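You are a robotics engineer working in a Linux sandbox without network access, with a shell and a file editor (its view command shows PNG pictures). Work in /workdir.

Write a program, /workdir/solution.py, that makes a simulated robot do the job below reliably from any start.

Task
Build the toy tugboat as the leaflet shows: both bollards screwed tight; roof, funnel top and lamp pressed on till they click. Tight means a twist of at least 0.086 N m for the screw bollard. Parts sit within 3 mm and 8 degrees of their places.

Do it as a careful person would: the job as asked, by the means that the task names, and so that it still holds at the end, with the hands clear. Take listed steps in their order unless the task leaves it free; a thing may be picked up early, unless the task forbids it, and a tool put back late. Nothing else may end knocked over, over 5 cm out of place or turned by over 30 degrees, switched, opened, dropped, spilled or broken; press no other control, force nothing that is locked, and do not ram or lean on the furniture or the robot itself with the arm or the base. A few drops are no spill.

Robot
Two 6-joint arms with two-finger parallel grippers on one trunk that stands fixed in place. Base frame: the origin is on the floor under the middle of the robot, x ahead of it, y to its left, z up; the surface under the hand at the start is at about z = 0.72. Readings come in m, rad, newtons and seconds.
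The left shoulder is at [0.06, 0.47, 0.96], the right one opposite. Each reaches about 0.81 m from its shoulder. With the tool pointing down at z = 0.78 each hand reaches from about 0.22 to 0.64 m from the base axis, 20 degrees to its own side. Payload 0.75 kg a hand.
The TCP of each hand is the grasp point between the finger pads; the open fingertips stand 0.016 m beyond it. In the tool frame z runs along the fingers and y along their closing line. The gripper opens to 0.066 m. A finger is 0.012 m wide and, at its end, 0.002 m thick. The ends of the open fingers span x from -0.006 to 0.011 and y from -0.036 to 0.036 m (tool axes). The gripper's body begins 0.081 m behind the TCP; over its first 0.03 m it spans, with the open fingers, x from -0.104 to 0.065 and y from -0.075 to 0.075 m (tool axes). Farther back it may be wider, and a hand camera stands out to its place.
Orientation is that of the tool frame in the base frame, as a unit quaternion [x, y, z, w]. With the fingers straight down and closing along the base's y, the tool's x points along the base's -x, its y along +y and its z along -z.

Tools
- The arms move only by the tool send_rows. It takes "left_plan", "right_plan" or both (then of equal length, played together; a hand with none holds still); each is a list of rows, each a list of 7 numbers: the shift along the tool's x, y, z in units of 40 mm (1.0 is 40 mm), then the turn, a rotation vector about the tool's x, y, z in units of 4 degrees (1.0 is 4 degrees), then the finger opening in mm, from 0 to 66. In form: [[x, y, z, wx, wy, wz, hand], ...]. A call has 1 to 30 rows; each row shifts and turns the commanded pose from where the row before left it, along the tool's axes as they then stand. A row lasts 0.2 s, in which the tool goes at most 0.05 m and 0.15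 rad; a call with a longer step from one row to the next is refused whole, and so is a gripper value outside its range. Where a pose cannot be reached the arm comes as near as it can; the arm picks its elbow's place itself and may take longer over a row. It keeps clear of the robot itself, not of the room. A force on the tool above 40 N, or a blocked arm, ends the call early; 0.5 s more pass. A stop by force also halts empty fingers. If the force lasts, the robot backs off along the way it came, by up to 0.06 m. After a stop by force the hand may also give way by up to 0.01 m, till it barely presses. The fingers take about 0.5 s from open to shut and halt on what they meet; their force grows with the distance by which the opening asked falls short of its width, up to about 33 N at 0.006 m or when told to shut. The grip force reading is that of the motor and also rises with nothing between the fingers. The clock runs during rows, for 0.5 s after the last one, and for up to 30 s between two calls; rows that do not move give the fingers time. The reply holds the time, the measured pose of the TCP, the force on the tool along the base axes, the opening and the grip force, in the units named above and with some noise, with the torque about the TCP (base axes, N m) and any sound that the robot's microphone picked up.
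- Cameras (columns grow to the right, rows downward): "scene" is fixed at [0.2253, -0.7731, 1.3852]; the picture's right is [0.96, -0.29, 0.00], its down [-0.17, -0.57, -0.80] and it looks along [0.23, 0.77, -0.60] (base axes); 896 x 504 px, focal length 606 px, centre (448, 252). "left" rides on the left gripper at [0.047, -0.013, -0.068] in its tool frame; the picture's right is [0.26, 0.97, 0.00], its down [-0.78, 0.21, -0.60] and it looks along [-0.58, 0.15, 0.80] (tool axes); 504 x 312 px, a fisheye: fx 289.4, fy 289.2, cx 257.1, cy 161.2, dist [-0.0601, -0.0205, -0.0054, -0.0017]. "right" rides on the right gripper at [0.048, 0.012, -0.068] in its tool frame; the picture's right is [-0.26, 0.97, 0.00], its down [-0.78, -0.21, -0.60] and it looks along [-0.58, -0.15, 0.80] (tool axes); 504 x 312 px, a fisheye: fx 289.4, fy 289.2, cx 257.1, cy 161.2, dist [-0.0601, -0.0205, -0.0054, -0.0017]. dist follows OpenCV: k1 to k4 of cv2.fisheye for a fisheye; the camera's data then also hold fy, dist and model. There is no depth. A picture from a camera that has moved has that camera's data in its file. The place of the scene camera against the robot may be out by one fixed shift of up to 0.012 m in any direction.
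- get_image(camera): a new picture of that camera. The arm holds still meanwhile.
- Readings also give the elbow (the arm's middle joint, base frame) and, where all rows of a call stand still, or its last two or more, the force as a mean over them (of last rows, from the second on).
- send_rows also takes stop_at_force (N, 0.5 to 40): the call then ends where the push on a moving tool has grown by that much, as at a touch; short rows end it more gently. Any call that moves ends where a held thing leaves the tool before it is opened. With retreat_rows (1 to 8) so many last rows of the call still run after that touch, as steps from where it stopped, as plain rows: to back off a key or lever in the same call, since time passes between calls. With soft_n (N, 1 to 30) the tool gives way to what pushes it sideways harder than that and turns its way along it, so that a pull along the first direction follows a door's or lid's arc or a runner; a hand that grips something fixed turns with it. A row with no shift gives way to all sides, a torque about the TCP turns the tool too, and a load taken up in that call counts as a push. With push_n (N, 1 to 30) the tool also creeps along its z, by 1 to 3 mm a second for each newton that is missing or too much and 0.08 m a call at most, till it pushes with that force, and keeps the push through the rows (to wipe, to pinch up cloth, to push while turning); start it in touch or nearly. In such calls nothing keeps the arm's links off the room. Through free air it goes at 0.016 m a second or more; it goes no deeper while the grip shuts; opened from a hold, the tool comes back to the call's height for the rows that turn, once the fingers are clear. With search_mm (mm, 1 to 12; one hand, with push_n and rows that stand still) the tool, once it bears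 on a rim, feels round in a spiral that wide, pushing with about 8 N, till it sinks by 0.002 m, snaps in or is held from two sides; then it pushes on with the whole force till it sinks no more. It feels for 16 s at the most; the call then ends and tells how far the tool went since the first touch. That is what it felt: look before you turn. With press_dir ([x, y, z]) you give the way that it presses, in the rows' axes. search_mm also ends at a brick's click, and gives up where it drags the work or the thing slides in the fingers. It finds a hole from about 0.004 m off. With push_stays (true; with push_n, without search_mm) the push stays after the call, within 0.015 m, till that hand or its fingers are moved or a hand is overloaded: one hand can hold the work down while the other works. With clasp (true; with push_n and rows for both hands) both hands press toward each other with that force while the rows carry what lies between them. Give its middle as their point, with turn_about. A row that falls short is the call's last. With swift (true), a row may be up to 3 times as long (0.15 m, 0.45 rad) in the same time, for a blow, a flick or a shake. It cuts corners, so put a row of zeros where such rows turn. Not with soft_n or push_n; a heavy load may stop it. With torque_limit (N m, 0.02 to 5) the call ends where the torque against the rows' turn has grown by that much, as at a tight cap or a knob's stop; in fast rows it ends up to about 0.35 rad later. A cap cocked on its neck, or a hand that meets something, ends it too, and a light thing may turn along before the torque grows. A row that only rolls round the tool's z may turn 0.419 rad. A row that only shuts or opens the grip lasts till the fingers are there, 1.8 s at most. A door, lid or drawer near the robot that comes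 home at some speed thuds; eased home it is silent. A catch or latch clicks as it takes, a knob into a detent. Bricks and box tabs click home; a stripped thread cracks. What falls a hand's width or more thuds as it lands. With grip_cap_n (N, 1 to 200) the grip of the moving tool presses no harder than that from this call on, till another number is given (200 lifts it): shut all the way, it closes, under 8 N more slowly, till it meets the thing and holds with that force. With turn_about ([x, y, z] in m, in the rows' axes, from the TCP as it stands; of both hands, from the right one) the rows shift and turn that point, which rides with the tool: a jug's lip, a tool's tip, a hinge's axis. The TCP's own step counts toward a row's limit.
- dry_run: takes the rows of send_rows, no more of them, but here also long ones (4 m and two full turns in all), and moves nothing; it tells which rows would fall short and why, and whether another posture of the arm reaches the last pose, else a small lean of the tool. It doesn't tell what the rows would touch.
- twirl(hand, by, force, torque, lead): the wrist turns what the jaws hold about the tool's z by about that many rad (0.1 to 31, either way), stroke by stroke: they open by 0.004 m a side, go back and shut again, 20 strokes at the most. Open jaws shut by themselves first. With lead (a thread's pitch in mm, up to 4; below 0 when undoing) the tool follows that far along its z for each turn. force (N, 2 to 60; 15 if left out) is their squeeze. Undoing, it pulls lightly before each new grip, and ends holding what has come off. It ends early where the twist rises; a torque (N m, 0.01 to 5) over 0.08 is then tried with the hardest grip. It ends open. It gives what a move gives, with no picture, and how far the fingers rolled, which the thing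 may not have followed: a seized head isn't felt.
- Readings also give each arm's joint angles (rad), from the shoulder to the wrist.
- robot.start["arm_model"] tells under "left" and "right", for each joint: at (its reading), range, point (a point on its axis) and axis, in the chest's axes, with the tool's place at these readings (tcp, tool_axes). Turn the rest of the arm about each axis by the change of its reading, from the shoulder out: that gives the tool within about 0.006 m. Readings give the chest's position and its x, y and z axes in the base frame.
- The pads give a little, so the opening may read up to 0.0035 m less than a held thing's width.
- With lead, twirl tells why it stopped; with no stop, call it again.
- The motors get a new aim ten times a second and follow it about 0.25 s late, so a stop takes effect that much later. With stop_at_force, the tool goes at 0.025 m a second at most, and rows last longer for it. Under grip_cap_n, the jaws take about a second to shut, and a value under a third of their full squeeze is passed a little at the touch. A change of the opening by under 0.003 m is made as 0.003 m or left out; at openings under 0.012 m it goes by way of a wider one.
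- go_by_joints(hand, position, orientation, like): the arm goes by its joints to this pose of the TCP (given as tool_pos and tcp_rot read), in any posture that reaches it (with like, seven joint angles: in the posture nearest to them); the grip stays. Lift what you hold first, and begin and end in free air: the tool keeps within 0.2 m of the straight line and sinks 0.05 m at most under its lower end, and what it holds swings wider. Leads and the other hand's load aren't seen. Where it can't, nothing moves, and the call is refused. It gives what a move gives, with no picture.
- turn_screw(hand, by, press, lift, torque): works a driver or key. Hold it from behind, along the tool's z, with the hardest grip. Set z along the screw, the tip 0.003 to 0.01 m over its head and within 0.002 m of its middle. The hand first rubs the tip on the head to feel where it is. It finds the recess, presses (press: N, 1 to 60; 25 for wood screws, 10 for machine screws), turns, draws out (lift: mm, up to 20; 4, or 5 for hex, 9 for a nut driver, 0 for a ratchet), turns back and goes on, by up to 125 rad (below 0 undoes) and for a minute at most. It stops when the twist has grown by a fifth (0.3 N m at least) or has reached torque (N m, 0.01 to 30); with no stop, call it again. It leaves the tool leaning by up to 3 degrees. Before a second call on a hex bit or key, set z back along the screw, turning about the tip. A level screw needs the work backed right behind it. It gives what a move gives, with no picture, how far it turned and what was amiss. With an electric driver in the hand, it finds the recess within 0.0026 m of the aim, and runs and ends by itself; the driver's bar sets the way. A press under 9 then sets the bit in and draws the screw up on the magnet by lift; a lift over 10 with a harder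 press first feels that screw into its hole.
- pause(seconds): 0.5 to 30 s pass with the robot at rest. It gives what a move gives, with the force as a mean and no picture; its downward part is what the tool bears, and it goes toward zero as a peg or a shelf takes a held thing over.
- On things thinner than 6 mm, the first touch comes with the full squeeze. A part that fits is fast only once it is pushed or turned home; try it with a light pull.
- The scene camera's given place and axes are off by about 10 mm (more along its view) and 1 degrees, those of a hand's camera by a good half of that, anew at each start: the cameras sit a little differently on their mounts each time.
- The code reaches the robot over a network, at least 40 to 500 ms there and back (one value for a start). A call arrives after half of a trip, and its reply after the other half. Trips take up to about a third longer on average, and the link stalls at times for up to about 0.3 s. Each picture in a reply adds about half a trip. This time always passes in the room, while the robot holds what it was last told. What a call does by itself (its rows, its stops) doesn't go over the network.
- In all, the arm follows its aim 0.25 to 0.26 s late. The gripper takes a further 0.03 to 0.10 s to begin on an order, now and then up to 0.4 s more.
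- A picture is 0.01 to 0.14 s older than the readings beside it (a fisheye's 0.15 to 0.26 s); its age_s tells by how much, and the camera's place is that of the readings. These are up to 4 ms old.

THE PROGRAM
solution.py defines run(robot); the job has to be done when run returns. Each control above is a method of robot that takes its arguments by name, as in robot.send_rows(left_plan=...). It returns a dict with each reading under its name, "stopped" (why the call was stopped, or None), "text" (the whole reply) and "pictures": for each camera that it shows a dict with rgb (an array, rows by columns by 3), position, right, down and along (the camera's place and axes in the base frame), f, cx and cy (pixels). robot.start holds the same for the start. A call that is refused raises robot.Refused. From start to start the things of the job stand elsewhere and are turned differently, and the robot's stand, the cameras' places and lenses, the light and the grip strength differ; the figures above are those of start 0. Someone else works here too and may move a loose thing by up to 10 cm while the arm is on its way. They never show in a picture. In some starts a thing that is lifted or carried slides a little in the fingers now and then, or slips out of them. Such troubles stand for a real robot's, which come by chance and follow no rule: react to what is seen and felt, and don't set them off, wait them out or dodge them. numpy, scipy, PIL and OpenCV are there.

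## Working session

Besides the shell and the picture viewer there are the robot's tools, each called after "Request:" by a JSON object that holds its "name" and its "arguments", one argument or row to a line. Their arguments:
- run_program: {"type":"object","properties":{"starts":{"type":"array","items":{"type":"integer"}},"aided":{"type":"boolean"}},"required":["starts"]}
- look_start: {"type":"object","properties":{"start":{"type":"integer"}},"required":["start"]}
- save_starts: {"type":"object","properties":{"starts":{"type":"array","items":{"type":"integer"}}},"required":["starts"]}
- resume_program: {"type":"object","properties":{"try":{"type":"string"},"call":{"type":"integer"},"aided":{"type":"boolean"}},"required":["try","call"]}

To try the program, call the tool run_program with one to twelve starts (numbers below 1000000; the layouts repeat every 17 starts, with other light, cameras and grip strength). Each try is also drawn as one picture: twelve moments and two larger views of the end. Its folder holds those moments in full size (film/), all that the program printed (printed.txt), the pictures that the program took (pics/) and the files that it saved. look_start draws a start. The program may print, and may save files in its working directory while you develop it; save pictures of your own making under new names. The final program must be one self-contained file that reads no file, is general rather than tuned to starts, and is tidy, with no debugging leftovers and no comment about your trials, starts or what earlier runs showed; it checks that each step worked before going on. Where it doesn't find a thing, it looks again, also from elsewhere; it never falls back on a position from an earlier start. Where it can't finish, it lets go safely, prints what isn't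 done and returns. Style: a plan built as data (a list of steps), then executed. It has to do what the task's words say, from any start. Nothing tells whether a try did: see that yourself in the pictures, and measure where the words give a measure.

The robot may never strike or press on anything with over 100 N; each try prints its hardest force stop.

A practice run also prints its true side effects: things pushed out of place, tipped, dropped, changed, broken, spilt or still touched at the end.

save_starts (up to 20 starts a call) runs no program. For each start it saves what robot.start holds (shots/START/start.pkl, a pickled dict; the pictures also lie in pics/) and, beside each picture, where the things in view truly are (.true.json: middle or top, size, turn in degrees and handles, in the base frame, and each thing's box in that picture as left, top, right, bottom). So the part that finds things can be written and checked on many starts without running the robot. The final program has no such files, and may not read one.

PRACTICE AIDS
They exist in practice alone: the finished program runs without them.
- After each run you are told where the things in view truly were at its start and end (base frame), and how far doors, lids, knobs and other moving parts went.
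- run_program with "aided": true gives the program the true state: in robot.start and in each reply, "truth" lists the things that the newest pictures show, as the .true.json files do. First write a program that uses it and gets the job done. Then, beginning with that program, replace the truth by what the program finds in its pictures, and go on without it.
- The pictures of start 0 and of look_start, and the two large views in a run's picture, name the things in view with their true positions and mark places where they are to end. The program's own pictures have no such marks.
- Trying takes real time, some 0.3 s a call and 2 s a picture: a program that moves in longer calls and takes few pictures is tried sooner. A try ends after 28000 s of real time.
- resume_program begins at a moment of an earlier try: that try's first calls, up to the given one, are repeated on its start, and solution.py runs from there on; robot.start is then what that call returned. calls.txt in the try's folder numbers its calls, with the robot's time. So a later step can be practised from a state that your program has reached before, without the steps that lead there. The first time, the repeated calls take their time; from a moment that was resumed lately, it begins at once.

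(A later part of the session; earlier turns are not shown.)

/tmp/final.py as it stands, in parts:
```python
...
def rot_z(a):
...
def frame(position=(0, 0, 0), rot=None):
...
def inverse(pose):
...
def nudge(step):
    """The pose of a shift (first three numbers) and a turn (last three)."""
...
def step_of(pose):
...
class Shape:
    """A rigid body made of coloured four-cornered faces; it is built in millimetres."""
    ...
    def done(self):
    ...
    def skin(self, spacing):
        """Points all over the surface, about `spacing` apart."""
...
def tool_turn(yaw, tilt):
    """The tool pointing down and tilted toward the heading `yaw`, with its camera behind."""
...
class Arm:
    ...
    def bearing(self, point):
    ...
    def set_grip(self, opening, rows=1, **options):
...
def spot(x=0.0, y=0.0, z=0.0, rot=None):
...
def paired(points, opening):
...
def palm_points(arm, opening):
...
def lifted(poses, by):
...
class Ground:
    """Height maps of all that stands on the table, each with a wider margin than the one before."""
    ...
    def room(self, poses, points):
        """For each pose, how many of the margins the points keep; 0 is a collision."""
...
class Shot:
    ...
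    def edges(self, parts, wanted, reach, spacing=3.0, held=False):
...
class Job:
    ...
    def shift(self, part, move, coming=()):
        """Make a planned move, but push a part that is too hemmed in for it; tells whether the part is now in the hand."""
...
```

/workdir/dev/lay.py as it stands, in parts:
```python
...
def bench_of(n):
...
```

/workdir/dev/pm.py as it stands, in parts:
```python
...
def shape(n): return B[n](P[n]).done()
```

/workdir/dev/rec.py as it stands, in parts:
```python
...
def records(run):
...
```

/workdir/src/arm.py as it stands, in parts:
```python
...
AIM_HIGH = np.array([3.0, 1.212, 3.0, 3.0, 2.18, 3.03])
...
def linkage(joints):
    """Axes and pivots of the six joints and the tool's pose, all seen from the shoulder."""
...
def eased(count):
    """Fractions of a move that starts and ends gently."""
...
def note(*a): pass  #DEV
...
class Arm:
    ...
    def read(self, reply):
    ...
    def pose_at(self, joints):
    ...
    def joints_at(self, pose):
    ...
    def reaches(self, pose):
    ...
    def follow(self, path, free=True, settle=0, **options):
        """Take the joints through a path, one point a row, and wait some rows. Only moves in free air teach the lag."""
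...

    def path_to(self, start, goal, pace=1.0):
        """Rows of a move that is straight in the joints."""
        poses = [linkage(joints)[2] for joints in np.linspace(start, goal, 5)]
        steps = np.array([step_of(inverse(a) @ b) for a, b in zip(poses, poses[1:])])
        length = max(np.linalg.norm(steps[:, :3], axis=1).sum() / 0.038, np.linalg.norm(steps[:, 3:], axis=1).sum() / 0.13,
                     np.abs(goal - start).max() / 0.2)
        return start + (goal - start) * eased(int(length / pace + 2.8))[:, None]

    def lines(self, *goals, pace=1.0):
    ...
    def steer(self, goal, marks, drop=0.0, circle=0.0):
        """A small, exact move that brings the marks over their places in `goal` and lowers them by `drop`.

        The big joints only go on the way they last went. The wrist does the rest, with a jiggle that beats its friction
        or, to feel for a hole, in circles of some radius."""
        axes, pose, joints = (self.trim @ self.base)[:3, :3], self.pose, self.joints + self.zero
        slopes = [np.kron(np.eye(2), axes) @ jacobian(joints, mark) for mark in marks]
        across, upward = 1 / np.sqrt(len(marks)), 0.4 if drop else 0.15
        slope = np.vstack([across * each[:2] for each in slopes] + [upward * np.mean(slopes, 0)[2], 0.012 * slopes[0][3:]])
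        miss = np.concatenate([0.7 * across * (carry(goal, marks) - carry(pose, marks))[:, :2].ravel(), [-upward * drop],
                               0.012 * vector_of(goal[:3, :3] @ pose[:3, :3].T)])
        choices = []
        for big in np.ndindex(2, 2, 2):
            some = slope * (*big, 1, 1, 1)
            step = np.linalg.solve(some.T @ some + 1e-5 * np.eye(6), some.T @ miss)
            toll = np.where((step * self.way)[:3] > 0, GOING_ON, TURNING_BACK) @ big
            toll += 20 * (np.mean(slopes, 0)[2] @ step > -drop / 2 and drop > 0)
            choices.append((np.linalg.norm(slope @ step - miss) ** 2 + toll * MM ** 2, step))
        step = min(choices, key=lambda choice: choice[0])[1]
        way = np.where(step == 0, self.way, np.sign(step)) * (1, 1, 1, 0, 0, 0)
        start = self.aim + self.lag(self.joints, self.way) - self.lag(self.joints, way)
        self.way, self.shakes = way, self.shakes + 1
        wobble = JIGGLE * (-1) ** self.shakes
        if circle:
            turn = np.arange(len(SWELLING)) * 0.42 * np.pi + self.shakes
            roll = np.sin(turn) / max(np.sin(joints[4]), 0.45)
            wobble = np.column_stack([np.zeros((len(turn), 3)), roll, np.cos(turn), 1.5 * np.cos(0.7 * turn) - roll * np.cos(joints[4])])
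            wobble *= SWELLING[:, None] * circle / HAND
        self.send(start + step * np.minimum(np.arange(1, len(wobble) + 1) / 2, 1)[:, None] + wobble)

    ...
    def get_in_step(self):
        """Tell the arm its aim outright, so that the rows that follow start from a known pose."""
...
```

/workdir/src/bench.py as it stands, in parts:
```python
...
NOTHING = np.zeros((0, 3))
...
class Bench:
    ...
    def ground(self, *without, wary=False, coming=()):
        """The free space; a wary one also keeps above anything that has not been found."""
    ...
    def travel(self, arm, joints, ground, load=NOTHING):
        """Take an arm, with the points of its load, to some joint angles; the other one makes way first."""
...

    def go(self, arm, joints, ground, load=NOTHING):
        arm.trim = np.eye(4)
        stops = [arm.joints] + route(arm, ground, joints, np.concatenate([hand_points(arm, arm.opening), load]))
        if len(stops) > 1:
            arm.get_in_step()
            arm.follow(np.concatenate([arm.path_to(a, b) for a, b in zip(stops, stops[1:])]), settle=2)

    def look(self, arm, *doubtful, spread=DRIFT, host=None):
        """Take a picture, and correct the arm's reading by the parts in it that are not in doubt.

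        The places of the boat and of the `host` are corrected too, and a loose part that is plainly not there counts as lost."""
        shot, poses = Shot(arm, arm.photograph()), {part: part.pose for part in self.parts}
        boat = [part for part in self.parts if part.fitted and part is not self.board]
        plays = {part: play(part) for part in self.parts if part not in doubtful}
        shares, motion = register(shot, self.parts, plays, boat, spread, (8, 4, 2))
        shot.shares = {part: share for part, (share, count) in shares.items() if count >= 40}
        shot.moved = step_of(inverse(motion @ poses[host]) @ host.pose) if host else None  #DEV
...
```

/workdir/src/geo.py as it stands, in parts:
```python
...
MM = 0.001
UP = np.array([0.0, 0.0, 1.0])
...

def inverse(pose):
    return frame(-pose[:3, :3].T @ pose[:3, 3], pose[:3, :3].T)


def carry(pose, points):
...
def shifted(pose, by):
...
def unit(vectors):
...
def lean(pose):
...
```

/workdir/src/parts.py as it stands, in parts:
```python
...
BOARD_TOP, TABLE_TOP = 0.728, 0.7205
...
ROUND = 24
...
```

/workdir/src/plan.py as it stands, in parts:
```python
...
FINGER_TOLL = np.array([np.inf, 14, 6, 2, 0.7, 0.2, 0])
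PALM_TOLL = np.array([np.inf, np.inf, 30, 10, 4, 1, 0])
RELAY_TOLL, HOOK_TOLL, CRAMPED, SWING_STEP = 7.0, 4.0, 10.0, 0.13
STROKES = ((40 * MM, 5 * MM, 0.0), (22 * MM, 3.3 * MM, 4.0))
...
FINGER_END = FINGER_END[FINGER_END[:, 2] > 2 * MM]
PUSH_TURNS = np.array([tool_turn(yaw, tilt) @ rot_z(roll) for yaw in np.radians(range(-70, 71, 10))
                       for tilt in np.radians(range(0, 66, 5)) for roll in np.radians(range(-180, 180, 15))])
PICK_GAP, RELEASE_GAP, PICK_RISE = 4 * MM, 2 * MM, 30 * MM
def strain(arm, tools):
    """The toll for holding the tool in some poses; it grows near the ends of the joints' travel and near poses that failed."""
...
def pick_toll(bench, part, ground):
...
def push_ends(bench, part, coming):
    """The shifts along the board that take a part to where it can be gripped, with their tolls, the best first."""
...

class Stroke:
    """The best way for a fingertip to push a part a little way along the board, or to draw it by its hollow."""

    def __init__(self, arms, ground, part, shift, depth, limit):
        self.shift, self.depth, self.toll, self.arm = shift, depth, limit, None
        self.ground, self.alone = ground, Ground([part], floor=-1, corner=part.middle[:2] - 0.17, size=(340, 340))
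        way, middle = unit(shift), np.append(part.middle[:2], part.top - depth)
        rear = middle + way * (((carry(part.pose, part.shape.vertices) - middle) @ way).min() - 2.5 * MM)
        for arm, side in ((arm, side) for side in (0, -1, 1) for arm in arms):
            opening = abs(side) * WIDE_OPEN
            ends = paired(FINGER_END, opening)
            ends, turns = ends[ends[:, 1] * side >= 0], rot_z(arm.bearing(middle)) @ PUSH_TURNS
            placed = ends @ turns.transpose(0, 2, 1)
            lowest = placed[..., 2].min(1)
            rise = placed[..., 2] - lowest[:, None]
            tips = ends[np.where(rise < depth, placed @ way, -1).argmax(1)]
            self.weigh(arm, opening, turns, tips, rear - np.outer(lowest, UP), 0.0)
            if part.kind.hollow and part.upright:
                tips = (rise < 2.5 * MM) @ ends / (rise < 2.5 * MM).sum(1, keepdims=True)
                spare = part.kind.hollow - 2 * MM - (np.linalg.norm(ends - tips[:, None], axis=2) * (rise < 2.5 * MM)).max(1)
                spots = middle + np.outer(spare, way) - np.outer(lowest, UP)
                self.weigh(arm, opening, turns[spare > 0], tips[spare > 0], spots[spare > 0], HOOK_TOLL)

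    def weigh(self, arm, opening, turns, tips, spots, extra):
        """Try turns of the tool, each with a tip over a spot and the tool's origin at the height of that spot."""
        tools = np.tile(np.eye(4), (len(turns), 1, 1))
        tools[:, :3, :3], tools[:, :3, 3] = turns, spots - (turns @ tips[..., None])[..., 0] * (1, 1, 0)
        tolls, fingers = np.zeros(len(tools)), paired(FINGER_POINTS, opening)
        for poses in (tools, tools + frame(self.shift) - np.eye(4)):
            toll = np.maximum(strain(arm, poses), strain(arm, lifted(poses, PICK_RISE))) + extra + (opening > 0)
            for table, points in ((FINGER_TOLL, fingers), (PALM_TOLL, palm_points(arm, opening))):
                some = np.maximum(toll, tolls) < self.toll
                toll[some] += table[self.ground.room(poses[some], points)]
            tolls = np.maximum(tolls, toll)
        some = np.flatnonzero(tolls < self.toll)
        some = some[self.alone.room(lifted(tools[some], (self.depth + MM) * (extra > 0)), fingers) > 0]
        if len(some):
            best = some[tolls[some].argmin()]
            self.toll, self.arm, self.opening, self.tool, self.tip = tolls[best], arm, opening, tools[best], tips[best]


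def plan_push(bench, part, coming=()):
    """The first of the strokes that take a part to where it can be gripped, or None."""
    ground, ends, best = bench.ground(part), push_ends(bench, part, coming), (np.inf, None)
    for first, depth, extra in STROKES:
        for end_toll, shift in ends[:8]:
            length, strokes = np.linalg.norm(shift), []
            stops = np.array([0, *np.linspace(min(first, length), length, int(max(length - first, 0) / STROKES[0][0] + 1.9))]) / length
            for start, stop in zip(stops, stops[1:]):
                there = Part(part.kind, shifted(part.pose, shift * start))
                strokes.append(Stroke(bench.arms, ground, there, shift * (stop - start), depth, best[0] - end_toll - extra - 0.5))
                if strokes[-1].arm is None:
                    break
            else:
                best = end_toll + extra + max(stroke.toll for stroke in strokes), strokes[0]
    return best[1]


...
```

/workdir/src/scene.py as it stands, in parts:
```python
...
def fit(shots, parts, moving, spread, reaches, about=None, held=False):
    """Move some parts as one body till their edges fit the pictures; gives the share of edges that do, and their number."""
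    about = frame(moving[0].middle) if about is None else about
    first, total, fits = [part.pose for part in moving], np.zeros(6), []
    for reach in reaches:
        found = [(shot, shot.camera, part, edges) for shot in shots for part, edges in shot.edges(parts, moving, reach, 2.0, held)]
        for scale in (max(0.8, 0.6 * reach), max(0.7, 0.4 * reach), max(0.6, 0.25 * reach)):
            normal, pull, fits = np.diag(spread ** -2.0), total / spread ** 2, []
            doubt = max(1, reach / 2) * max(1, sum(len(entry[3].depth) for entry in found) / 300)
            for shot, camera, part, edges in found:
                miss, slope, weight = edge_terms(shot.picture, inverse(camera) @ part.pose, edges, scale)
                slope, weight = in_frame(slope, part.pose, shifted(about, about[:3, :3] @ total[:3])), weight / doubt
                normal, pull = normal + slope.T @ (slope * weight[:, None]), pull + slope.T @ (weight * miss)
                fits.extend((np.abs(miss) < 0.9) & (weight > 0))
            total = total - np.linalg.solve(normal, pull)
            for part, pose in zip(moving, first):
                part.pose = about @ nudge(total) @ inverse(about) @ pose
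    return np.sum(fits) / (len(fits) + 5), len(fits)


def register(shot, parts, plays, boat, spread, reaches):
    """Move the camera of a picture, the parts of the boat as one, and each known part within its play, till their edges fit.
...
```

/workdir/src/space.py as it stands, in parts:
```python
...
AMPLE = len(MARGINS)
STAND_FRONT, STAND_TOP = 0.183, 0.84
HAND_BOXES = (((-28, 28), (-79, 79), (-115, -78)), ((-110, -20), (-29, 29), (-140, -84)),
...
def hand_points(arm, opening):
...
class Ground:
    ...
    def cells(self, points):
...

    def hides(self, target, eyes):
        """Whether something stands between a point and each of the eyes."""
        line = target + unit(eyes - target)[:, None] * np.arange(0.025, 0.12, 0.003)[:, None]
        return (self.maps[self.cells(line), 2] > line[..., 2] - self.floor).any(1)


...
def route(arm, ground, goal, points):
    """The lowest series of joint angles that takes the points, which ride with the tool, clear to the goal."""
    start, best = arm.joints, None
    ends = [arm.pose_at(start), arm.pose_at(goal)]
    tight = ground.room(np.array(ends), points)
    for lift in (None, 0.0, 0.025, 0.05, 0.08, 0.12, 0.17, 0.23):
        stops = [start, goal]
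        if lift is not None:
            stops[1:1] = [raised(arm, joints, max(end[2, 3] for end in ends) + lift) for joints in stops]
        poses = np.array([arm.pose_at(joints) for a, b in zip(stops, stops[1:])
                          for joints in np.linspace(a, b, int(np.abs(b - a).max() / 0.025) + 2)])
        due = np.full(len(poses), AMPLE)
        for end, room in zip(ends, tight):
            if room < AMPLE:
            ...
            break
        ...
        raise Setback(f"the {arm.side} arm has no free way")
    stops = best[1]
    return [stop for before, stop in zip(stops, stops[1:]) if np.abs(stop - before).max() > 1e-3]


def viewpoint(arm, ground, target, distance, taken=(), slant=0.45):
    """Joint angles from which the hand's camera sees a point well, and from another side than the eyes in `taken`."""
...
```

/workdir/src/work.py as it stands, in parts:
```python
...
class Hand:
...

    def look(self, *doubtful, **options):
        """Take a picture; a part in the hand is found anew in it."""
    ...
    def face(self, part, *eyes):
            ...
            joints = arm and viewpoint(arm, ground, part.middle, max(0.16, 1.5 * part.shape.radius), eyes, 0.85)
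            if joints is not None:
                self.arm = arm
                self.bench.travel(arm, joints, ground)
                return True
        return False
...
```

View /workdir/v/a.png

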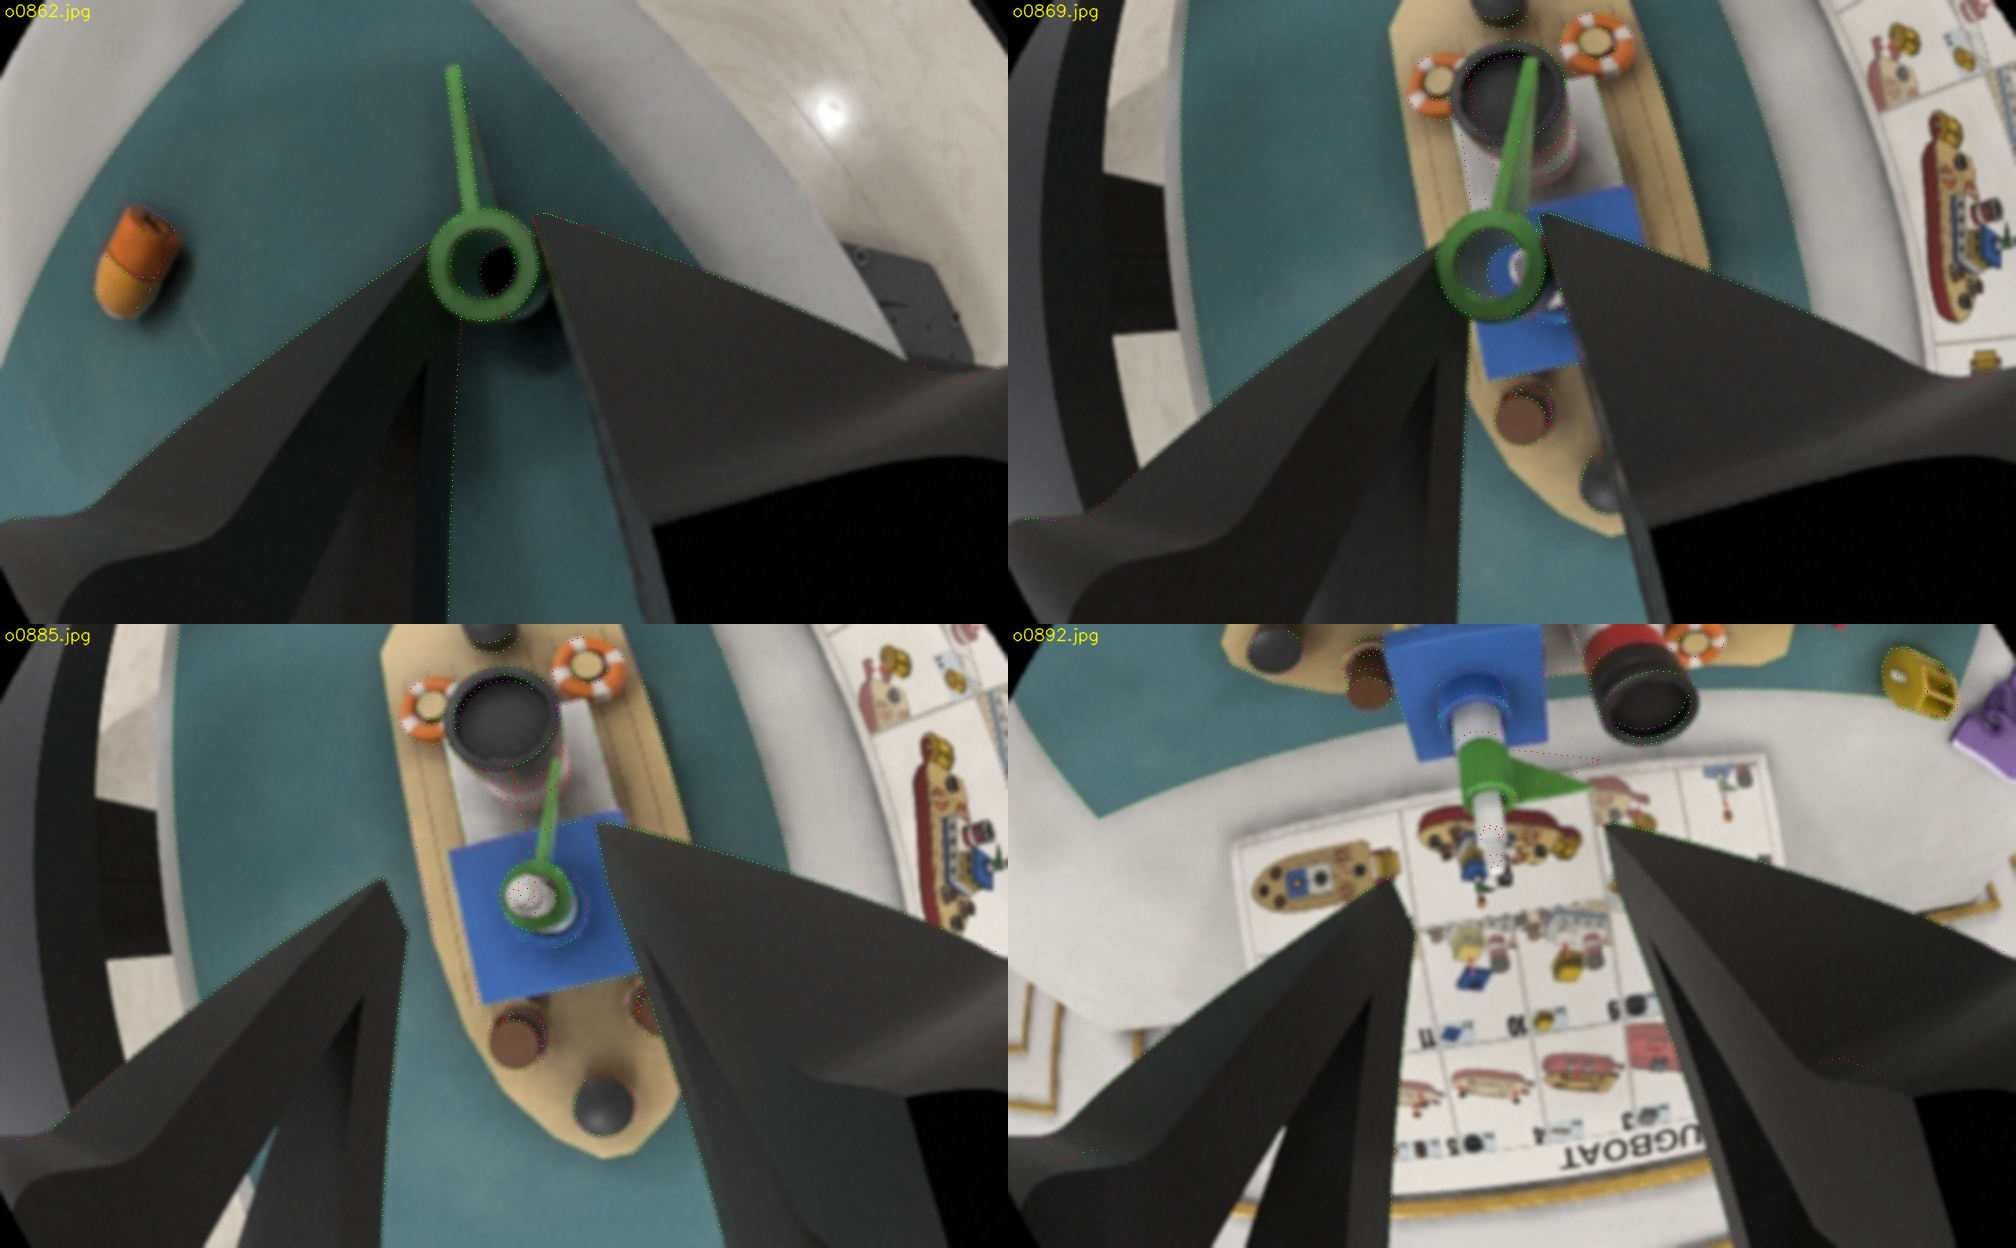

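```bash
cd /workdir/dev; python3 - <<'E'
from rec import records
import glob,os,collections,numpy as np
from scipy.spatial.transform import Rotation
for d in sorted(glob.glob('/workdir/runs/02[5-9]_*')):
    if not os.path.exists(d+'/rec.pkl'): continue
    c=collections.Counter(); tw=[]; cap=200
    for n,name,kw,r in records(os.path.basename(d)):
        if r.get('heard'): c[str(r['heard'])]+=1
        cap=kw.get('grip_cap_n',cap) if isinstance(kw,dict) else cap
        if name=='send_rows' and cap<100:
            s='left' if 'left_plan' in kw else 'right'
            if abs(r[s+'_opening']-0.0245)<0.002: tw.append((round(float(np.array(r[s+'_ft_torque'])@Rotation.from_quat(r[s+'_tcp_rot']).as_matrix()[:,2]),2),r[s+'_grip_force']))
    print(os.path.basename(d),dict(c),sorted(tw)[:2],sorted(tw)[-3:])
E
grep -h "stroke" ../runs/029_start0/log.txt | tail -8 | cut -c1-140; grep -il "bollard" ../runs/029_start0/printed.txt; tail -5 ../runs/029_start0/printed.txt
```

```text
025_start0 {'snap': 1} [] []
025_start12 {'snap': 1} [] []
025_start13 {'snap': 1} [] []
025_start16 {'snap': 1} [] []
025_start2 {'snap': 2} [] []
025_start3 {'snap': 1} [] []
025_start6 {'snap': 1} [] []
025_start9 {'snap': 2} [] []
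026_start0 {} [] []
026_start1 {} [] []
026_start2 {} [] []
026_start3 {} [] []
026_start4 {} [] []
026_start7 {} [] []
026_start8 {} [] []
026_start9 {} [] []
027_start1 {} [(-0.27, 16.8), (-0.23, 18.4)] [(0.09, 18.0), (0.1, 17.8), (0.14, 18.3)]
027_start12 {'thud': 2} [(-0.26, 15.2), (-0.24, 15.6)] [(0.08, 18.4), (0.09, 15.9), (0.09, 18.0)]
027_start13 {} [(-0.26, 18.7), (-0.25, 19.6)] [(0.07, 19.6), (0.07, 20.2), (0.07, 20.5)]
027_start15 {} [(-0.22, 18.9), (-0.21, 19.4)] [(0.09, 18.8), (0.1, 18.6), (0.11, 19.4)]
027_start16 {} [(-0.22, 18.8), (-0.18, 18.8)] [(0.07, 18.8), (0.08, 18.9), (0.09, 19.3)]
027_start5 {} [(-0.3, 19.3), (-0.24, 16.8)] [(0.07, 19.2), (0.09, 19.3), (0.11, 19.5)]
027_start6 {} [(-0.12, 17.8), (-0.11, 19.4)] [(0.04, 18.0), (0.04, 18.4), (0.05, 18.3)]
027_start7 {} [(-0.31, 16.4), (-0.19, 16.5)] [(0.1, 15.6), (0.1, 16.2), (0.11, 15.9)]
028_start12 {} [(-0.21, 17.3), (-0.18, 16.2)] [(0.07, 15.9), (0.07, 16.2), (0.1, 16.5)]
028_start13 {} [(-0.35, 19.7), (-0.33, 20.1)] [(0.08, 19.1), (0.1, 20.0), (0.11, 19.8)]
028_start15 {} [(-0.34, 18.8), (-0.31, 18.9)] [(0.05, 17.6), (0.06, 18.4), (0.06, 19.6)]
028_start16 {} [(-0.3, 15.1), (-0.28, 15.9)] [(0.1, 16.5), (0.1, 19.4), (0.11, 16.4)]
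028_start6 {} [(-0.37, 20.3), (-0.34, 20.5)] [(0.09, 19.5), (0.1, 18.0), (0.1, 18.9)]
028_start7 {} [(-0.34, 15.8), (-0.34, 16.6)] [(0.08, 16.1), (0.08, 16.1), (0.1, 16.4)]
029_start0 {'snap': 3} [(-0.1, 19.0), (-0.09, 17.0)] [(0.17, 18.5), (0.2, 19.5), (0.25, 18.0)]
029_start12 {'thud': 2} [(-0.19, 16.3), (-0.15, 15.3)] [(0.2, 15.8), (0.21, 15.7), (0.22, 15.2)]
029_start13 {'snap': 3} [(-0.11, 19.7), (-0.07, 19.7)] [(0.21, 19.9), (0.22, 19.8), (0.24, 20.0)]
029_start14 {'snap': 3} [(-0.12, 16.4), (-0.11, 16.2)] [(0.16, 16.7), (0.23, 15.2), (0.26, 16.3)]
029_start15 {'snap': 3} [(-0.09, 18.1), (-0.08, 18.3)] [(0.17, 20.3), (0.18, 19.0), (0.2, 19.2)]
029_start16 {'snap': 2, 'thud': 1, 'thud, thud': 2} [(-0.22, 17.1), (-0.09, 17.0)] [(0.21, 17.0), (0.24, 17.3), (0.27, 17.6)]
029_start6 {'snap': 2} [(-0.1, 17.4), (-0.09, 18.2)] [(0.15, 18.5), (0.17, 18.4), (0.18, 17.5)]
029_start7 {'snap': 3} [(-0.1, 16.1), (-0.1, 16.2)] [(0.16, 16.3), (0.22, 18.9), (0.26, 16.0)]
 489     stroke 24 to go 13.40 False 0.01 [1.9 -1.0] 24.40 [6.1 5.1 0.7]
 495     stroke 24 to go 10.28 False 0.08 [2.2 -0.6] 24.40 [6.8 3.6 0.2]
 501     stroke 24 to go 7.16 False 0.08 [2.3 -0.9] 24.40 [2.9 2.7 0.1]
 507     stroke 24 to go 4.04 False 0.01 [2.5 -0.8] 24.40 [4.3 3.1 0.5]
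 513     stroke 24 to go 0.92 False 0.02 [3.0 -0.5] 24.40 [5.1 3.5 -0.1]
 519     stroke 24 to go -2.20 False 0.08 [3.0 -0.7] 24.40 [4.1 3.1 0.0]
 525     stroke 2 to go -2.46 True -0.17 [1.4 -0.6] 24.40 [-0.5 -0.7 0.4]
 531     stroke 1 to go -2.59 True -0.25 [0.8 1.1] 24.40 [-0.9 -1.3 2.0]
undone [] astray []
```

```bash
cd /workdir; cp -r src src_bak_029; python3 - <<'E'
import re
def sub(f,a,b,n=1):
    s=open('src/'+f).read(); assert s.count(a)>=1,(f,a); assert n!=1 or s.count(a)==1,(f,a,s.count(a)); open('src/'+f,'w').write(s.replace(a,b))
# steering knows the shoulder's stop
sub('arm.py','''            toll += 20 * (np.mean(slopes, 0)[2] @ step > -drop / 2 and drop > 0)
''','''            toll += 20 * (np.mean(slopes, 0)[2] @ step > -drop / 2 and drop > 0)
            toll += 1000 * (step[1] > max(AIM_HIGH[1] + 0.01 - self.joints[1], 0))
''')
sub('arm.py','''        The big joints only go on the way they last went. The wrist does the rest, with a jiggle that beats its friction
        or, to feel for a hole, in circles of some radius."""''','''        The big joints rather go on the way they last went, as far as their stops allow. The wrist does the rest, with a jiggle
        that beats its friction or, to feel for a hole, in circles of some radius."""''')
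# a round part keeps its spin
sub('scene.py','''                part.pose = about @ nudge(total) @ inverse(about) @ pose
    return np.sum(fits) / (len(fits) + 5), len(fits)''','''                part.pose = about @ nudge(total) @ inverse(about) @ pose
    for part, pose in zip(moving, first):
        if part.kind.repeats == ROUND:
            part.pose = part.pose @ frame(rot=rot_z(-step_of(inverse(pose) @ part.pose)[5]))
    return np.sum(fits) / (len(fits) + 5), len(fits)''')
# low carry
sub('space.py','''    def hides(self, target, eyes):''','''    def depth(self, poses, points):
        """For each pose, by how much it has to rise for the points to keep the widest margin."""
        placed = points @ poses[:, :3, :3].transpose(0, 2, 1) + (poses[:, None, :3, 3] - UP * self.floor)
        return (self.maps[self.cells(placed), -1] - placed[..., 2]).max(1)

    def hides(self, target, eyes):''')
sub('space.py','''def viewpoint(arm,''','''def low_route(arm, ground, goal, points):
    """Rows that carry a load to the goal no higher than the things on the way demand, or None if the arm cannot follow."""
    joints = np.linspace(arm.joints, goal, 60)
    poses = np.array([arm.pose_at(each) for each in joints])
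    height, gone = poses[:, 2, 3], np.append(0, np.cumsum(np.linalg.norm(np.diff(poses[:, :2, 3], axis=0), axis=1)))
    least = height + ground.depth(poses, points)
    least = np.maximum(least + np.minimum(np.minimum(gone, gone[-1] - gone) / 3, 8 * MM), min(height[0], height[-1]))
    least[[0, -1]] = np.maximum(least[[0, -1]], height[[0, -1]])
    least = (least - CLIMB * np.abs(gone[:, None] - gone)).max(1)
    least = np.minimum(np.maximum.accumulate(least), np.maximum.accumulate(least[::-1])[::-1])
    poses[:, 2, 3] = least
    way = np.vstack([joints[0], arm.joints_at(poses), goal])
    if not arm.reaches(poses).all() or np.abs(np.diff(way[1:-1], axis=0)).max() > 0.25:
        return None
    return arm.rows_along(way, 0.7)


def viewpoint(arm,''')
sub('space.py','''STAND_FRONT, STAND_TOP = 0.183, 0.84''','''STAND_FRONT, STAND_TOP, CLIMB = 0.183, 0.84, 1.5''')
sub('arm.py','''    def path_to(self, start, goal, pace=1.0):
        """Rows of a move that is straight in the joints."""
        poses = [linkage(joints)[2] for joints in np.linspace(start, goal, 5)]
        steps = np.array([step_of(inverse(a) @ b) for a, b in zip(poses, poses[1:])])
        length = max(np.linalg.norm(steps[:, :3], axis=1).sum() / 0.038, np.linalg.norm(steps[:, 3:], axis=1).sum() / 0.13,
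                     np.abs(goal - start).max() / 0.2)
        return start + (goal - start) * eased(int(length / pace + 2.8))[:, None]
''','''    def rows_along(self, way, pace=1.0):
        """Rows of a move through a series of joint angles."""
        poses = [linkage(joints)[2] for joints in way]
        steps = np.array([step_of(inverse(a) @ b) for a, b in zip(poses, poses[1:])])
        gone = np.append(0, np.cumsum(np.max([np.linalg.norm(steps[:, :3], axis=1) / 0.038, np.linalg.norm(steps[:, 3:], axis=1) / 0.13,
                                              np.abs(np.diff(way, axis=0)).max(1) / 0.2], 0) + 1e-9))
        marks = eased(int(gone[-1] / pace + 2.8)) * gone[-1]
        return np.column_stack([np.interp(marks, gone, angles) for angles in way.T])

    def path_to(self, start, goal, pace=1.0):
        """Rows of a move that is straight in the joints."""
        return self.rows_along(np.linspace(start, goal, 5), pace)
''')
sub('bench.py','''        arm.trim = np.eye(4)
        stops = [arm.joints] + route(arm, ground, joints, np.concatenate([hand_points(arm, arm.opening), load]))
        if len(stops) > 1:
            arm.get_in_step()
            arm.follow(np.concatenate([arm.path_to(a, b) for a, b in zip(stops, stops[1:])]), settle=2)
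''','''        arm.trim, points = np.eye(4), np.concatenate([hand_points(arm, arm.opening), hand_points(arm, max(arm.grip, arm.opening)), load])
        if np.abs(joints - arm.joints).max() > 1e-3:
            path = low_route(arm, ground, joints, points) if len(load) else None
            if path is None:
                stops = route(arm, ground, joints, points)
                path = np.concatenate([arm.path_to(a, b) for a, b in zip(stops, stops[1:])])
            else: note('  low route', len(path), np.array([arm.pose_at(q)[2, 3] - BOARD_TOP for q in path[::2]]) / MM)  #DEV
            arm.get_in_step()
            arm.follow(path, settle=2)
''')
sub('space.py','''    stops = best[1]
    return [stop for before, stop in zip(stops, stops[1:]) if np.abs(stop - before).max() > 1e-3]''','''    return [start] + [stop for before, stop in zip(best[1], best[1][1:]) if np.abs(stop - before).max() > 1e-4]''')
sub('space.py','''    """The lowest series of joint angles that takes the points, which ride with the tool, clear to the goal."""''','''    """A series of joint angles that takes the points, which ride with the tool, up, across and down to the goal."""''')
E
grep -n "hand_points(arm, arm.opening)" src/*.py
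```

```text
src/bench.py:67:        short = BOARD_TOP + UNKNOWN.shape.high[2] + 0.015 - carry(arm.pose, hand_points(arm, arm.opening))[:, 2].min()
src/bench.py:77:        arm.trim, points = np.eye(4), np.concatenate([hand_points(arm, arm.opening), hand_points(arm, max(arm.grip, arm.opening)), load])
```

```bash
cd /workdir; cat > dev/sub.py <<'E'
def sub(f,a,b):
    s=open('/workdir/src/'+f).read(); assert s.count(a)==1,(f,a[:80],s.count(a)); open('/workdir/src/'+f,'w').write(s.replace(a,b))
def between(f,a,b,new):
    """replace from the start of a up to the start of b"""
    s=open('/workdir/src/'+f).read(); assert s.count(a)==1,(f,a,s.count(a)); i=s.index(a); j=s.index(b,i+1) if b else len(s); open('/workdir/src/'+f,'w').write(s[:i]+new+s[j:])
E
cd dev; python3 - <<'E'
from sub import *
between('bench.py','    def go(self, arm, joints, ground, load=NOTHING):','    def look(self','''    def go(self, arm, joints, ground, load=NOTHING):
        """Take an arm to some joint angles; fingers that are to open wider do so only at the end."""
        arm.trim, grip = np.eye(4), arm.grip
        points = np.concatenate([hand_points(arm, arm.opening if len(load) else min(grip, arm.opening)), load])
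        if np.abs(joints - arm.joints).max() > 2e-3:
            path = low_route(arm, ground, joints, points) if len(load) else None
            if path is None:
                stops = route(arm, ground, joints, points)
                path = np.concatenate([arm.path_to(a, b) for a, b in zip(stops, stops[1:])])
            else: note('  low route', len(path), np.array([arm.pose_at(q)[2, 3] - BOARD_TOP for q in path[::2]]) / MM)  #DEV
            arm.get_in_step()
            arm.grip = grip if grip < arm.opening + 3 * MM else arm.opening
            arm.follow(path, settle=2)
        arm.set_grip(grip)

''')
sub('bench.py','''                if joints is not None:
                    self.travel(arm, joints, ground)
                    eyes.append(''','''                if joints is not None:
                    arm.grip = WIDE_OPEN
                    self.travel(arm, joints, ground)
                    eyes.append(''')
sub('work.py','''                self.arm = arm
                self.bench.travel(arm, joints, ground)''','''                self.arm, arm.grip = arm, WIDE_OPEN
                self.bench.travel(arm, joints, ground)''')
E
grep -n "arm.grip\b" ../src/*.py | grep -v DEV
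```

```text
../src/bench.py:78:        arm.trim, grip = np.eye(4), arm.grip
../src/bench.py:87:            arm.grip = grip if grip < arm.opening + 3 * MM else arm.opening
../src/bench.py:121:                    arm.grip = WIDE_OPEN
../src/work.py:28:        return np.concatenate([hand_points(self.arm, self.width if self.part else self.arm.grip), self.load])
../src/work.py:93:                self.arm, arm.grip = arm, WIDE_OPEN
../src/work.py:193:        self.arm, arm.grip = arm, self.opening_for(part.pose @ move.tool, move.width, self.bench.ground(part))
../src/work.py:199:        self.centre(max((arm.grip - move.width) / 4, 1.5 * MM))
../src/work.py:321:        if not self.part and arm.grip == 0:
../src/work.py:330:        self.arm, stroke.arm.grip, before = stroke.arm, stroke.opening, part.middle
../src/work.py:351:        self.arm, arm.grip = arm, opening
```

```bash
cd /workdir/dev; python3 - <<'E'
from sub import *
between('plan.py','RELAY_TOLL, HOOK_TOLL','PUSH_TURNS =','''RELAY_TOLL, CRAMPED, SWING_STEP = 7.0, 10.0, 0.13
STROKES = ((40 * MM, 7 * MM, 0.0), (40 * MM, 5 * MM, 1.5), (22 * MM, 3.3 * MM, 5.0))
FINGER_END = np.concatenate([np.linspace(*FINGERS[1].vertices[edge], 100) for edge in FINGERS[1].edges[FINGERS[1].sharp]])
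FINGER_END = FINGER_END[np.unique(np.round(FINGER_END / (0.5 * MM)), axis=0, return_index=True)[1]]
FINGER_END = FINGER_END[FINGER_END[:, 2] > 0]
''')
between('plan.py','class Stroke:','def plan_push','''class Stroke:
    """The best way for a fingertip to push a part a little way along the board, or to draw it by its hollow.

    The tip goes `depth` below the part's top. A finger that leans over the part would ride up on it."""

    def __init__(self, arms, ground, part, shift, depth, limit):
        self.shift, self.depth, self.toll, self.arm = shift, depth, limit, None
        self.ground, self.alone = ground, Ground([part], floor=-1, corner=part.middle[:2] - 0.17, size=(340, 340))
        way, middle = unit(shift), np.append(part.middle[:2], part.top - depth)
        rear = middle + way * (((carry(part.pose, part.shape.vertices) - middle) @ way).min() - 2.5 * MM)
        for arm, side in ((arm, side) for side in (0, -1, 1) for arm in arms):
            opening, turns = abs(side) * WIDE_OPEN, rot_z(arm.bearing(middle)) @ PUSH_TURNS
            ends = paired(FINGER_END, opening)
            ends = ends[ends[:, 1] * side >= 0]
            turns = turns[arm.reaches(frames(middle - turns @ ends.mean(0), turns))]
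            rise, ahead = turns[:, 2] @ ends.T, way @ turns @ ends.T
            lowest = rise.min(1)
            rise -= lowest[:, None]
            below, level, above = (np.where(rise < depth + more * MM, ahead, -1) for more in (-1.5, 0, 1.5))
            overhang = 10 * np.maximum((above.max(1) - below.max(1)) / (3 * MM) - 0.3, 0) ** 2
            self.weigh(arm, opening, turns, ends[level.argmax(1)], rear - np.outer(lowest, UP), overhang, 0.0)
            if part.upright and part.kind.hollow and depth < 4 * MM:
                tips = (rise < depth) @ ends / (rise < depth).sum(1, keepdims=True)
                spare = part.kind.hollow - 2 * MM - (np.linalg.norm(ends - tips[:, None], axis=2) * (rise < depth)).max(1)
                spots = middle + np.outer(spare / 2, way) - np.outer(lowest, UP)
                self.weigh(arm, opening, turns, tips, spots, np.where(spare > 0, overhang + 1, np.inf), depth + MM)

    def weigh(self, arm, opening, turns, tips, spots, extra, dip):
        """Try turns of the tool, each with a tip over a spot and the tool's origin at the height of that spot."""
        tools = frames(spots - (turns @ tips[..., None])[..., 0] * (1, 1, 0), turns)
        tolls, fingers = np.zeros(len(tools)), paired(FINGER_POINTS, opening)
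        for poses in (tools, tools + frame(self.shift) - np.eye(4)):
            toll = np.maximum(strain(arm, poses), strain(arm, lifted(poses, PICK_RISE))) + extra + (opening > 0)
            for table, points in ((FINGER_TOLL, fingers), (PALM_TOLL, palm_points(arm, opening))):
                some = np.maximum(toll, tolls) < self.toll
                toll[some] += table[self.ground.room(poses[some], points)]
            tolls = np.maximum(tolls, toll)
        some = np.flatnonzero(tolls < self.toll)
        some = some[self.alone.room(lifted(tools[some], dip), fingers) > 0]
        if len(some):
            best = some[tolls[some].argmin()]
            self.toll, self.arm, self.opening, self.tool, self.tip = tolls[best], arm, opening, tools[best], tips[best]
            self.extra = extra[best], dip  #DEV


''')
sub('geo.py','''def inverse(pose):''','''def frames(positions, rots):
    poses = np.tile(np.eye(4), (len(rots), 1, 1))
    poses[:, :3, :3], poses[:, :3, 3] = rots, positions
    return poses


def inverse(pose):''')
E
cat > t38.py <<'E'
from lay import *
print(len(FINGER_END))
for n in map(int,sys.argv[1:]):
    B=bench_of(n)
    for p in B.parts[3:]:
        if pick_toll(B,p,B.ground(p))>CRAMPED:
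            for it in range(6):
                t=time.time(); k=plan_push(B,p)
                if not k: print(n,p.kind.name,'NO PUSH',len(push_ends(B,p,()))); break
                T=k.tool; j=k.arm.joints_at(T)
                print(n,p.kind.name,(p.middle[:2]*1000).round(),k.arm.side,'tilt %.0f yaw %.0f'%(np.degrees(np.pi-lean(T)),np.degrees(np.arctan2(T[1,2],T[0,2]))),'open',k.opening,'depth',k.depth,'shift',(k.shift[:2]*1000).round(),'toll %.1f'%k.toll,'over %.1f dip %.3f'%k.extra,j.round(2),'room',B.ground(p).room(T[None],paired(FINGER_POINTS,k.opening)),B.ground(p).room(T[None],palm_points(k.arm,k.opening)),'%.0fs'%(time.time()-t),flush=True)
                p.pose=shifted(p.pose,k.shift*0.85); tl=pick_toll(B,p,B.ground(p))
                if tl<=CRAMPED: print('    pick toll %.1f'%tl); break
E
python3 t38.py 5 6 9 13 > /tmp/a.txt & python3 t38.py 12 15 16 > /tmp/b.txt; wait; cat /tmp/a.txt /tmp/b.txt
```

```text
164
5 ballast weight [553. -18.] right tilt 50 yaw 93 open 0.066 depth 0.007 shift [-7. 39.] toll 2.6 over 0.0 dip 0.000 [ 0.55  1.08  1.    0.99  0.89 -0.89] room [5] [6] 4s
    pick toll 3.7
6 red funnel ring [601.  48.] left tilt 30 yaw -28 open 0.066 depth 0.0033 shift [ 4. 22.] toll 3.4 over 0.0 dip 0.000 [-0.68  1.17  0.74  0.19  0.7  -0.62] room [5] [5] 8s
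6 red funnel ring [605.  66.] left tilt 30 yaw -37 open 0.066 depth 0.005 shift [ 0. 40.] toll 3.5 over 0.0 dip 0.000 [-0.62  1.17  0.74  0.03  0.69 -0.32] room [5] [5] 6s
6 red funnel ring [605. 100.] left tilt 25 yaw -24 open 0.066 depth 0.007 shift [ 6. 34.] toll 2.6 over 0.0 dip 0.000 [-0.61  1.14  0.77  0.16  0.78 -0.33] room [5] [5] 5s
    pick toll 1.5
6 funnel top [602.  -7.] left tilt 50 yaw -72 open 0.066 depth 0.0033 shift [-11. -19.] toll 6.6 over 0.0 dip 0.000 [-0.62  1.2   0.76 -0.85  0.6   0.62] room [5] [5] 5s
6 funnel top [592. -23.] right tilt 35 yaw 40 open 0.066 depth 0.0033 shift [  4. -22.] toll 4.7 over 1.1 dip 0.004 [ 0.62  1.15  0.78  0.11  0.62 -0.14] room [5] [5] 9s
    pick toll 2.5
9 red funnel ring [615. -99.] right tilt 30 yaw 34 open 0.0 depth 0.007 shift [-34.  -6.] toll 7.2 over 2.3 dip 0.000 [0.57 1.19 0.68 0.   0.75 0.25] room [5] [5] 5s
9 red funnel ring [ 586. -105.] right tilt 20 yaw 25 open 0.0 depth 0.007 shift [-38. -14.] toll 6.1 over 1.0 dip 0.000 [ 0.62  1.23  0.56 -0.09  1.02  0.23] room [5] [6] 6s
    pick toll 4.4
13 red funnel ring [562.   6.] right tilt 50 yaw 73 open 0.066 depth 0.007 shift [ 0. 40.] toll 4.1 over 0.0 dip 0.000 [ 0.61  1.06  1.05  1.15  0.56 -0.46] room [5] [5] 5s
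    pick toll 8.7
13 lamp [ 238. -181.] right tilt 20 yaw 118 open 0.066 depth 0.007 shift [26. 31.] toll 4.0 over 0.0 dip 0.000 [ 0.73  0.45  2.21  0.81  0.52 -1.75] room [3] [6] 8s
    pick toll 7.7
164
12 funnel top NO PUSH 12
15 red funnel ring [544.   3.] right tilt 40 yaw 84 open 0.066 depth 0.007 shift [ 7. 39.] toll 3.0 over 0.0 dip 0.000 [ 0.65  1.02  1.07  0.81  0.67 -0.85] room [5] [5] 11s
15 red funnel ring [550.  37.] left tilt 25 yaw -21 open 0.066 depth 0.007 shift [ 6. 34.] toll 2.5 over 0.0 dip 0.000 [-0.73  1.12  0.8   0.17  0.8  -0.46] room [5] [5] 7s
    pick toll 1.4
16 red funnel ring [611. -25.] right tilt 45 yaw 49 open 0.066 depth 0.0033 shift [ -0. -22.] toll 47.9 over 35.9 dip 0.000 [0.73 1.23 0.65 0.19 0.48 0.23] room [4] [4] 6s
16 red funnel ring [611. -44.] right tilt 40 yaw 48 open 0.0 depth 0.005 shift [  7. -39.] toll 21.0 over 12.9 dip 0.000 [0.65 1.21 0.71 0.21 0.54 0.69] room [5] [4] 7s
    pick toll 1.9
```

```bash
cd /workdir/dev; cat > t39.py <<'E'
from lay import *
def need(g,T,pts,k=0):
    placed=pts@T[:,:3,:3].transpose(0,2,1)+(T[:,None,:3,3]-UP*g.floor)
    return (g.maps[g.cells(placed),k]-placed[...,2]).max(1)
boxes=[Shape().box(*b,'finger').done().skin(5*MM) for b in HAND_BOXES]
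for n,name in((12,'funnel top'),(16,'red funnel ring'),(6,'funnel top')):
    B=bench_of(n); p=max([p for p in B.parts if p.kind.name==name],key=lambda p:p.middle[0]); g=B.ground(p); arm=B.arms[0]
    w=p.kind.pinches[0].width; o=w+0.007
    turns=np.array([tool_turn(np.radians(y),np.radians(t))@rot_z(np.radians(r)) for y in range(0,100,3) for t in range(20,70,2) for r in list(range(-45,46,5))+list(range(135,226,5))])
    pt=np.append(p.middle[:2],p.top-0.005)
    T=frames(pt-turns@PAD,turns); T=T[arm.reaches(T)]
    N=np.array([need(g,T,b*(1,arm.mirror,1)) for b in boxes]+[need(g,T,paired(KNUCKLE_POINTS,o)),need(g,T,paired(FINGER_POINTS,o))]).T*1000
    print(n,name,len(T))
    for lim in(0.05,0.12,0.2,0.3,0.45):
        ok=np.flatnonzero(np.abs(T[:,2,1])<lim); 
        for i in ok[np.argsort(N[ok].max(1))[:2]]: print('  roll<',lim,'tilt %.0f yaw %.0f roll %.0f'%(np.degrees(np.pi-lean(T[i])),np.degrees(np.arctan2(T[i,1,2],T[i,0,2])),np.degrees(np.arcsin(T[i,2,1]))),'cam',T[i,2,0].round(1),N[i].round(0),arm.joints_at(T[i]).round(2))
E
python3 t39.py
```

```text
12 funnel top 5149
  roll< 0.05 tilt 44 yaw 18 roll 0 cam -0.7 [-16. -54.  -1. -21.  14.  22.] [ 0.69  1.23  0.71 -0.59  0.55  0.7 ]
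  roll< 0.05 tilt 44 yaw 21 roll 0 cam -0.7 [-16. -54.  -1. -21.   7.  22.] [ 0.68  1.22  0.74 -0.53  0.5   0.6 ]
  roll< 0.12 tilt 42 yaw 24 roll 7 cam -0.7 [-14. -55.  -5. -19.   8.  16.] [ 0.66  1.23  0.7  -0.4   0.54  0.6 ]
  roll< 0.12 tilt 42 yaw 27 roll 7 cam -0.7 [-15. -56.  -5. -20.   8.  17.] [ 0.65  1.22  0.72 -0.32  0.51  0.49]
  roll< 0.2 tilt 42 yaw 27 roll 10 cam -0.6 [-12. -55.  -5. -18.   9.  14.] [ 0.65  1.22  0.72 -0.32  0.51  0.57]
  roll< 0.2 tilt 42 yaw 30 roll 10 cam -0.6 [-13. -56.  -5. -19.   9.  14.] [ 0.64  1.21  0.73 -0.23  0.5   0.45]
  roll< 0.3 tilt 40 yaw 33 roll 16 cam -0.6 [-13. -61. -11. -22.   9.   7.] [ 0.62  1.23  0.67 -0.13  0.57  0.48]
  roll< 0.3 tilt 42 yaw 36 roll 16 cam -0.6 [-11. -58.  -7. -19.   4.   9.] [ 0.61  1.21  0.74 -0.04  0.49  0.36]
  roll< 0.45 tilt 44 yaw 48 roll 27 cam -0.5 [ -9. -80.   0. -25. -11.   3.] [0.56 1.22 0.73 0.35 0.51 0.07]
  roll< 0.45 tilt 42 yaw 45 roll 23 cam -0.5 [-13. -71.  -6. -25.  -8.   4.] [0.57 1.23 0.7  0.22 0.54 0.16]
16 red funnel ring 8390
  roll< 0.05 tilt 36 yaw 51 roll 0 cam -0.6 [-24. -57.  13. -50.  10.  16.] [ 0.65  1.23  0.65  0.21  0.65 -0.4 ]
  roll< 0.05 tilt 36 yaw 27 roll 0 cam -0.6 [-24. -57.  14. -46.   5.  16.] [ 0.74  1.23  0.65 -0.27  0.66  0.4 ]
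  roll< 0.12 tilt 38 yaw 21 roll 6 cam -0.6 [-18. -58.  -8. -28.   3.   8.] [ 0.76  1.23  0.67 -0.42  0.65  0.8 ]
  roll< 0.12 tilt 40 yaw 18 roll 6 cam -0.6 [-15. -56.  -5. -19.   5.   9.] [ 0.78  1.22  0.7  -0.52  0.63  0.94]
  roll< 0.2 tilt 38 yaw 21 roll 9 cam -0.6 [-16. -64.  -9. -26.   2.   5.] [ 0.76  1.23  0.68 -0.42  0.64  0.89]
  roll< 0.2 tilt 36 yaw 27 roll 9 cam -0.6 [-21. -69. -12. -40.   1.   5.] [ 0.74  1.23  0.66 -0.27  0.65  0.66]
  roll< 0.3 tilt 36 yaw 27 roll 12 cam -0.6 [-19. -74. -13. -35.  -1.   1.] [ 0.74  1.23  0.66 -0.27  0.65  0.75]
  roll< 0.3 tilt 36 yaw 30 roll 14 cam -0.5 [-18. -81. -13. -40.  -2.   2.] [ 0.73  1.22  0.68 -0.22  0.63  0.74]
  roll< 0.45 tilt 36 yaw 27 roll 12 cam -0.6 [-19. -74. -13. -35.  -1.   1.] [ 0.74  1.23  0.66 -0.27  0.65  0.75]
  roll< 0.45 tilt 36 yaw 30 roll 14 cam -0.5 [-18. -81. -13. -40.  -2.   2.] [ 0.73  1.22  0.68 -0.22  0.63  0.74]
6 funnel top 7152
  roll< 0.05 tilt 40 yaw 54 roll 0 cam -0.6 [  -1. -101.   -5.  -62.   10.   15.] [ 0.63  1.22  0.69  0.39  0.6  -0.56]
  roll< 0.05 tilt 42 yaw 60 roll 0 cam -0.7 [ -5. -99. -23. -85.  12.  16.] [ 0.61  1.23  0.69  0.55  0.62 -0.79]
  roll< 0.12 tilt 42 yaw 60 roll 7 cam -0.7 [ -6. -96. -23. -82.   8.  12.] [ 0.61  1.23  0.68  0.55  0.62 -0.62]
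  roll< 0.12 tilt 38 yaw 45 roll 6 cam -0.6 [-24. -73.  12. -52.   5.  12.] [ 0.67  1.22  0.67  0.16  0.61 -0.04]
  roll< 0.2 tilt 44 yaw 63 roll 10 cam -0.7 [ -8. -92. -20. -76.   7.   9.] [ 0.59  1.23  0.7   0.67  0.62 -0.68]
  roll< 0.2 tilt 46 yaw 15 roll 11 cam -0.7 [ -1. -53.   3. -28.   7.   9.] [ 0.8   1.23  0.72 -0.69  0.61  1.27]
  roll< 0.3 tilt 36 yaw 33 roll -17 cam 0.5 [-21.   1. -71. -37.  -3.   3.] [ 0.72  1.23  0.65 -0.11  0.66 -2.4 ]
  roll< 0.3 tilt 36 yaw 36 roll -17 cam 0.5 [-23.  -0. -71. -38.  -3.   3.] [ 0.71  1.23  0.66 -0.05  0.65 -2.5 ]
  roll< 0.45 tilt 36 yaw 39 roll -20 cam 0.5 [-25.  -2. -69. -39.  -5.   0.] [ 0.7   1.22  0.67  0.01  0.64 -2.52]
  roll< 0.45 tilt 36 yaw 36 roll -20 cam 0.5 [-23.  -0. -69. -37.  -5.   0.] [ 0.71  1.23  0.66 -0.05  0.65 -2.42]
```

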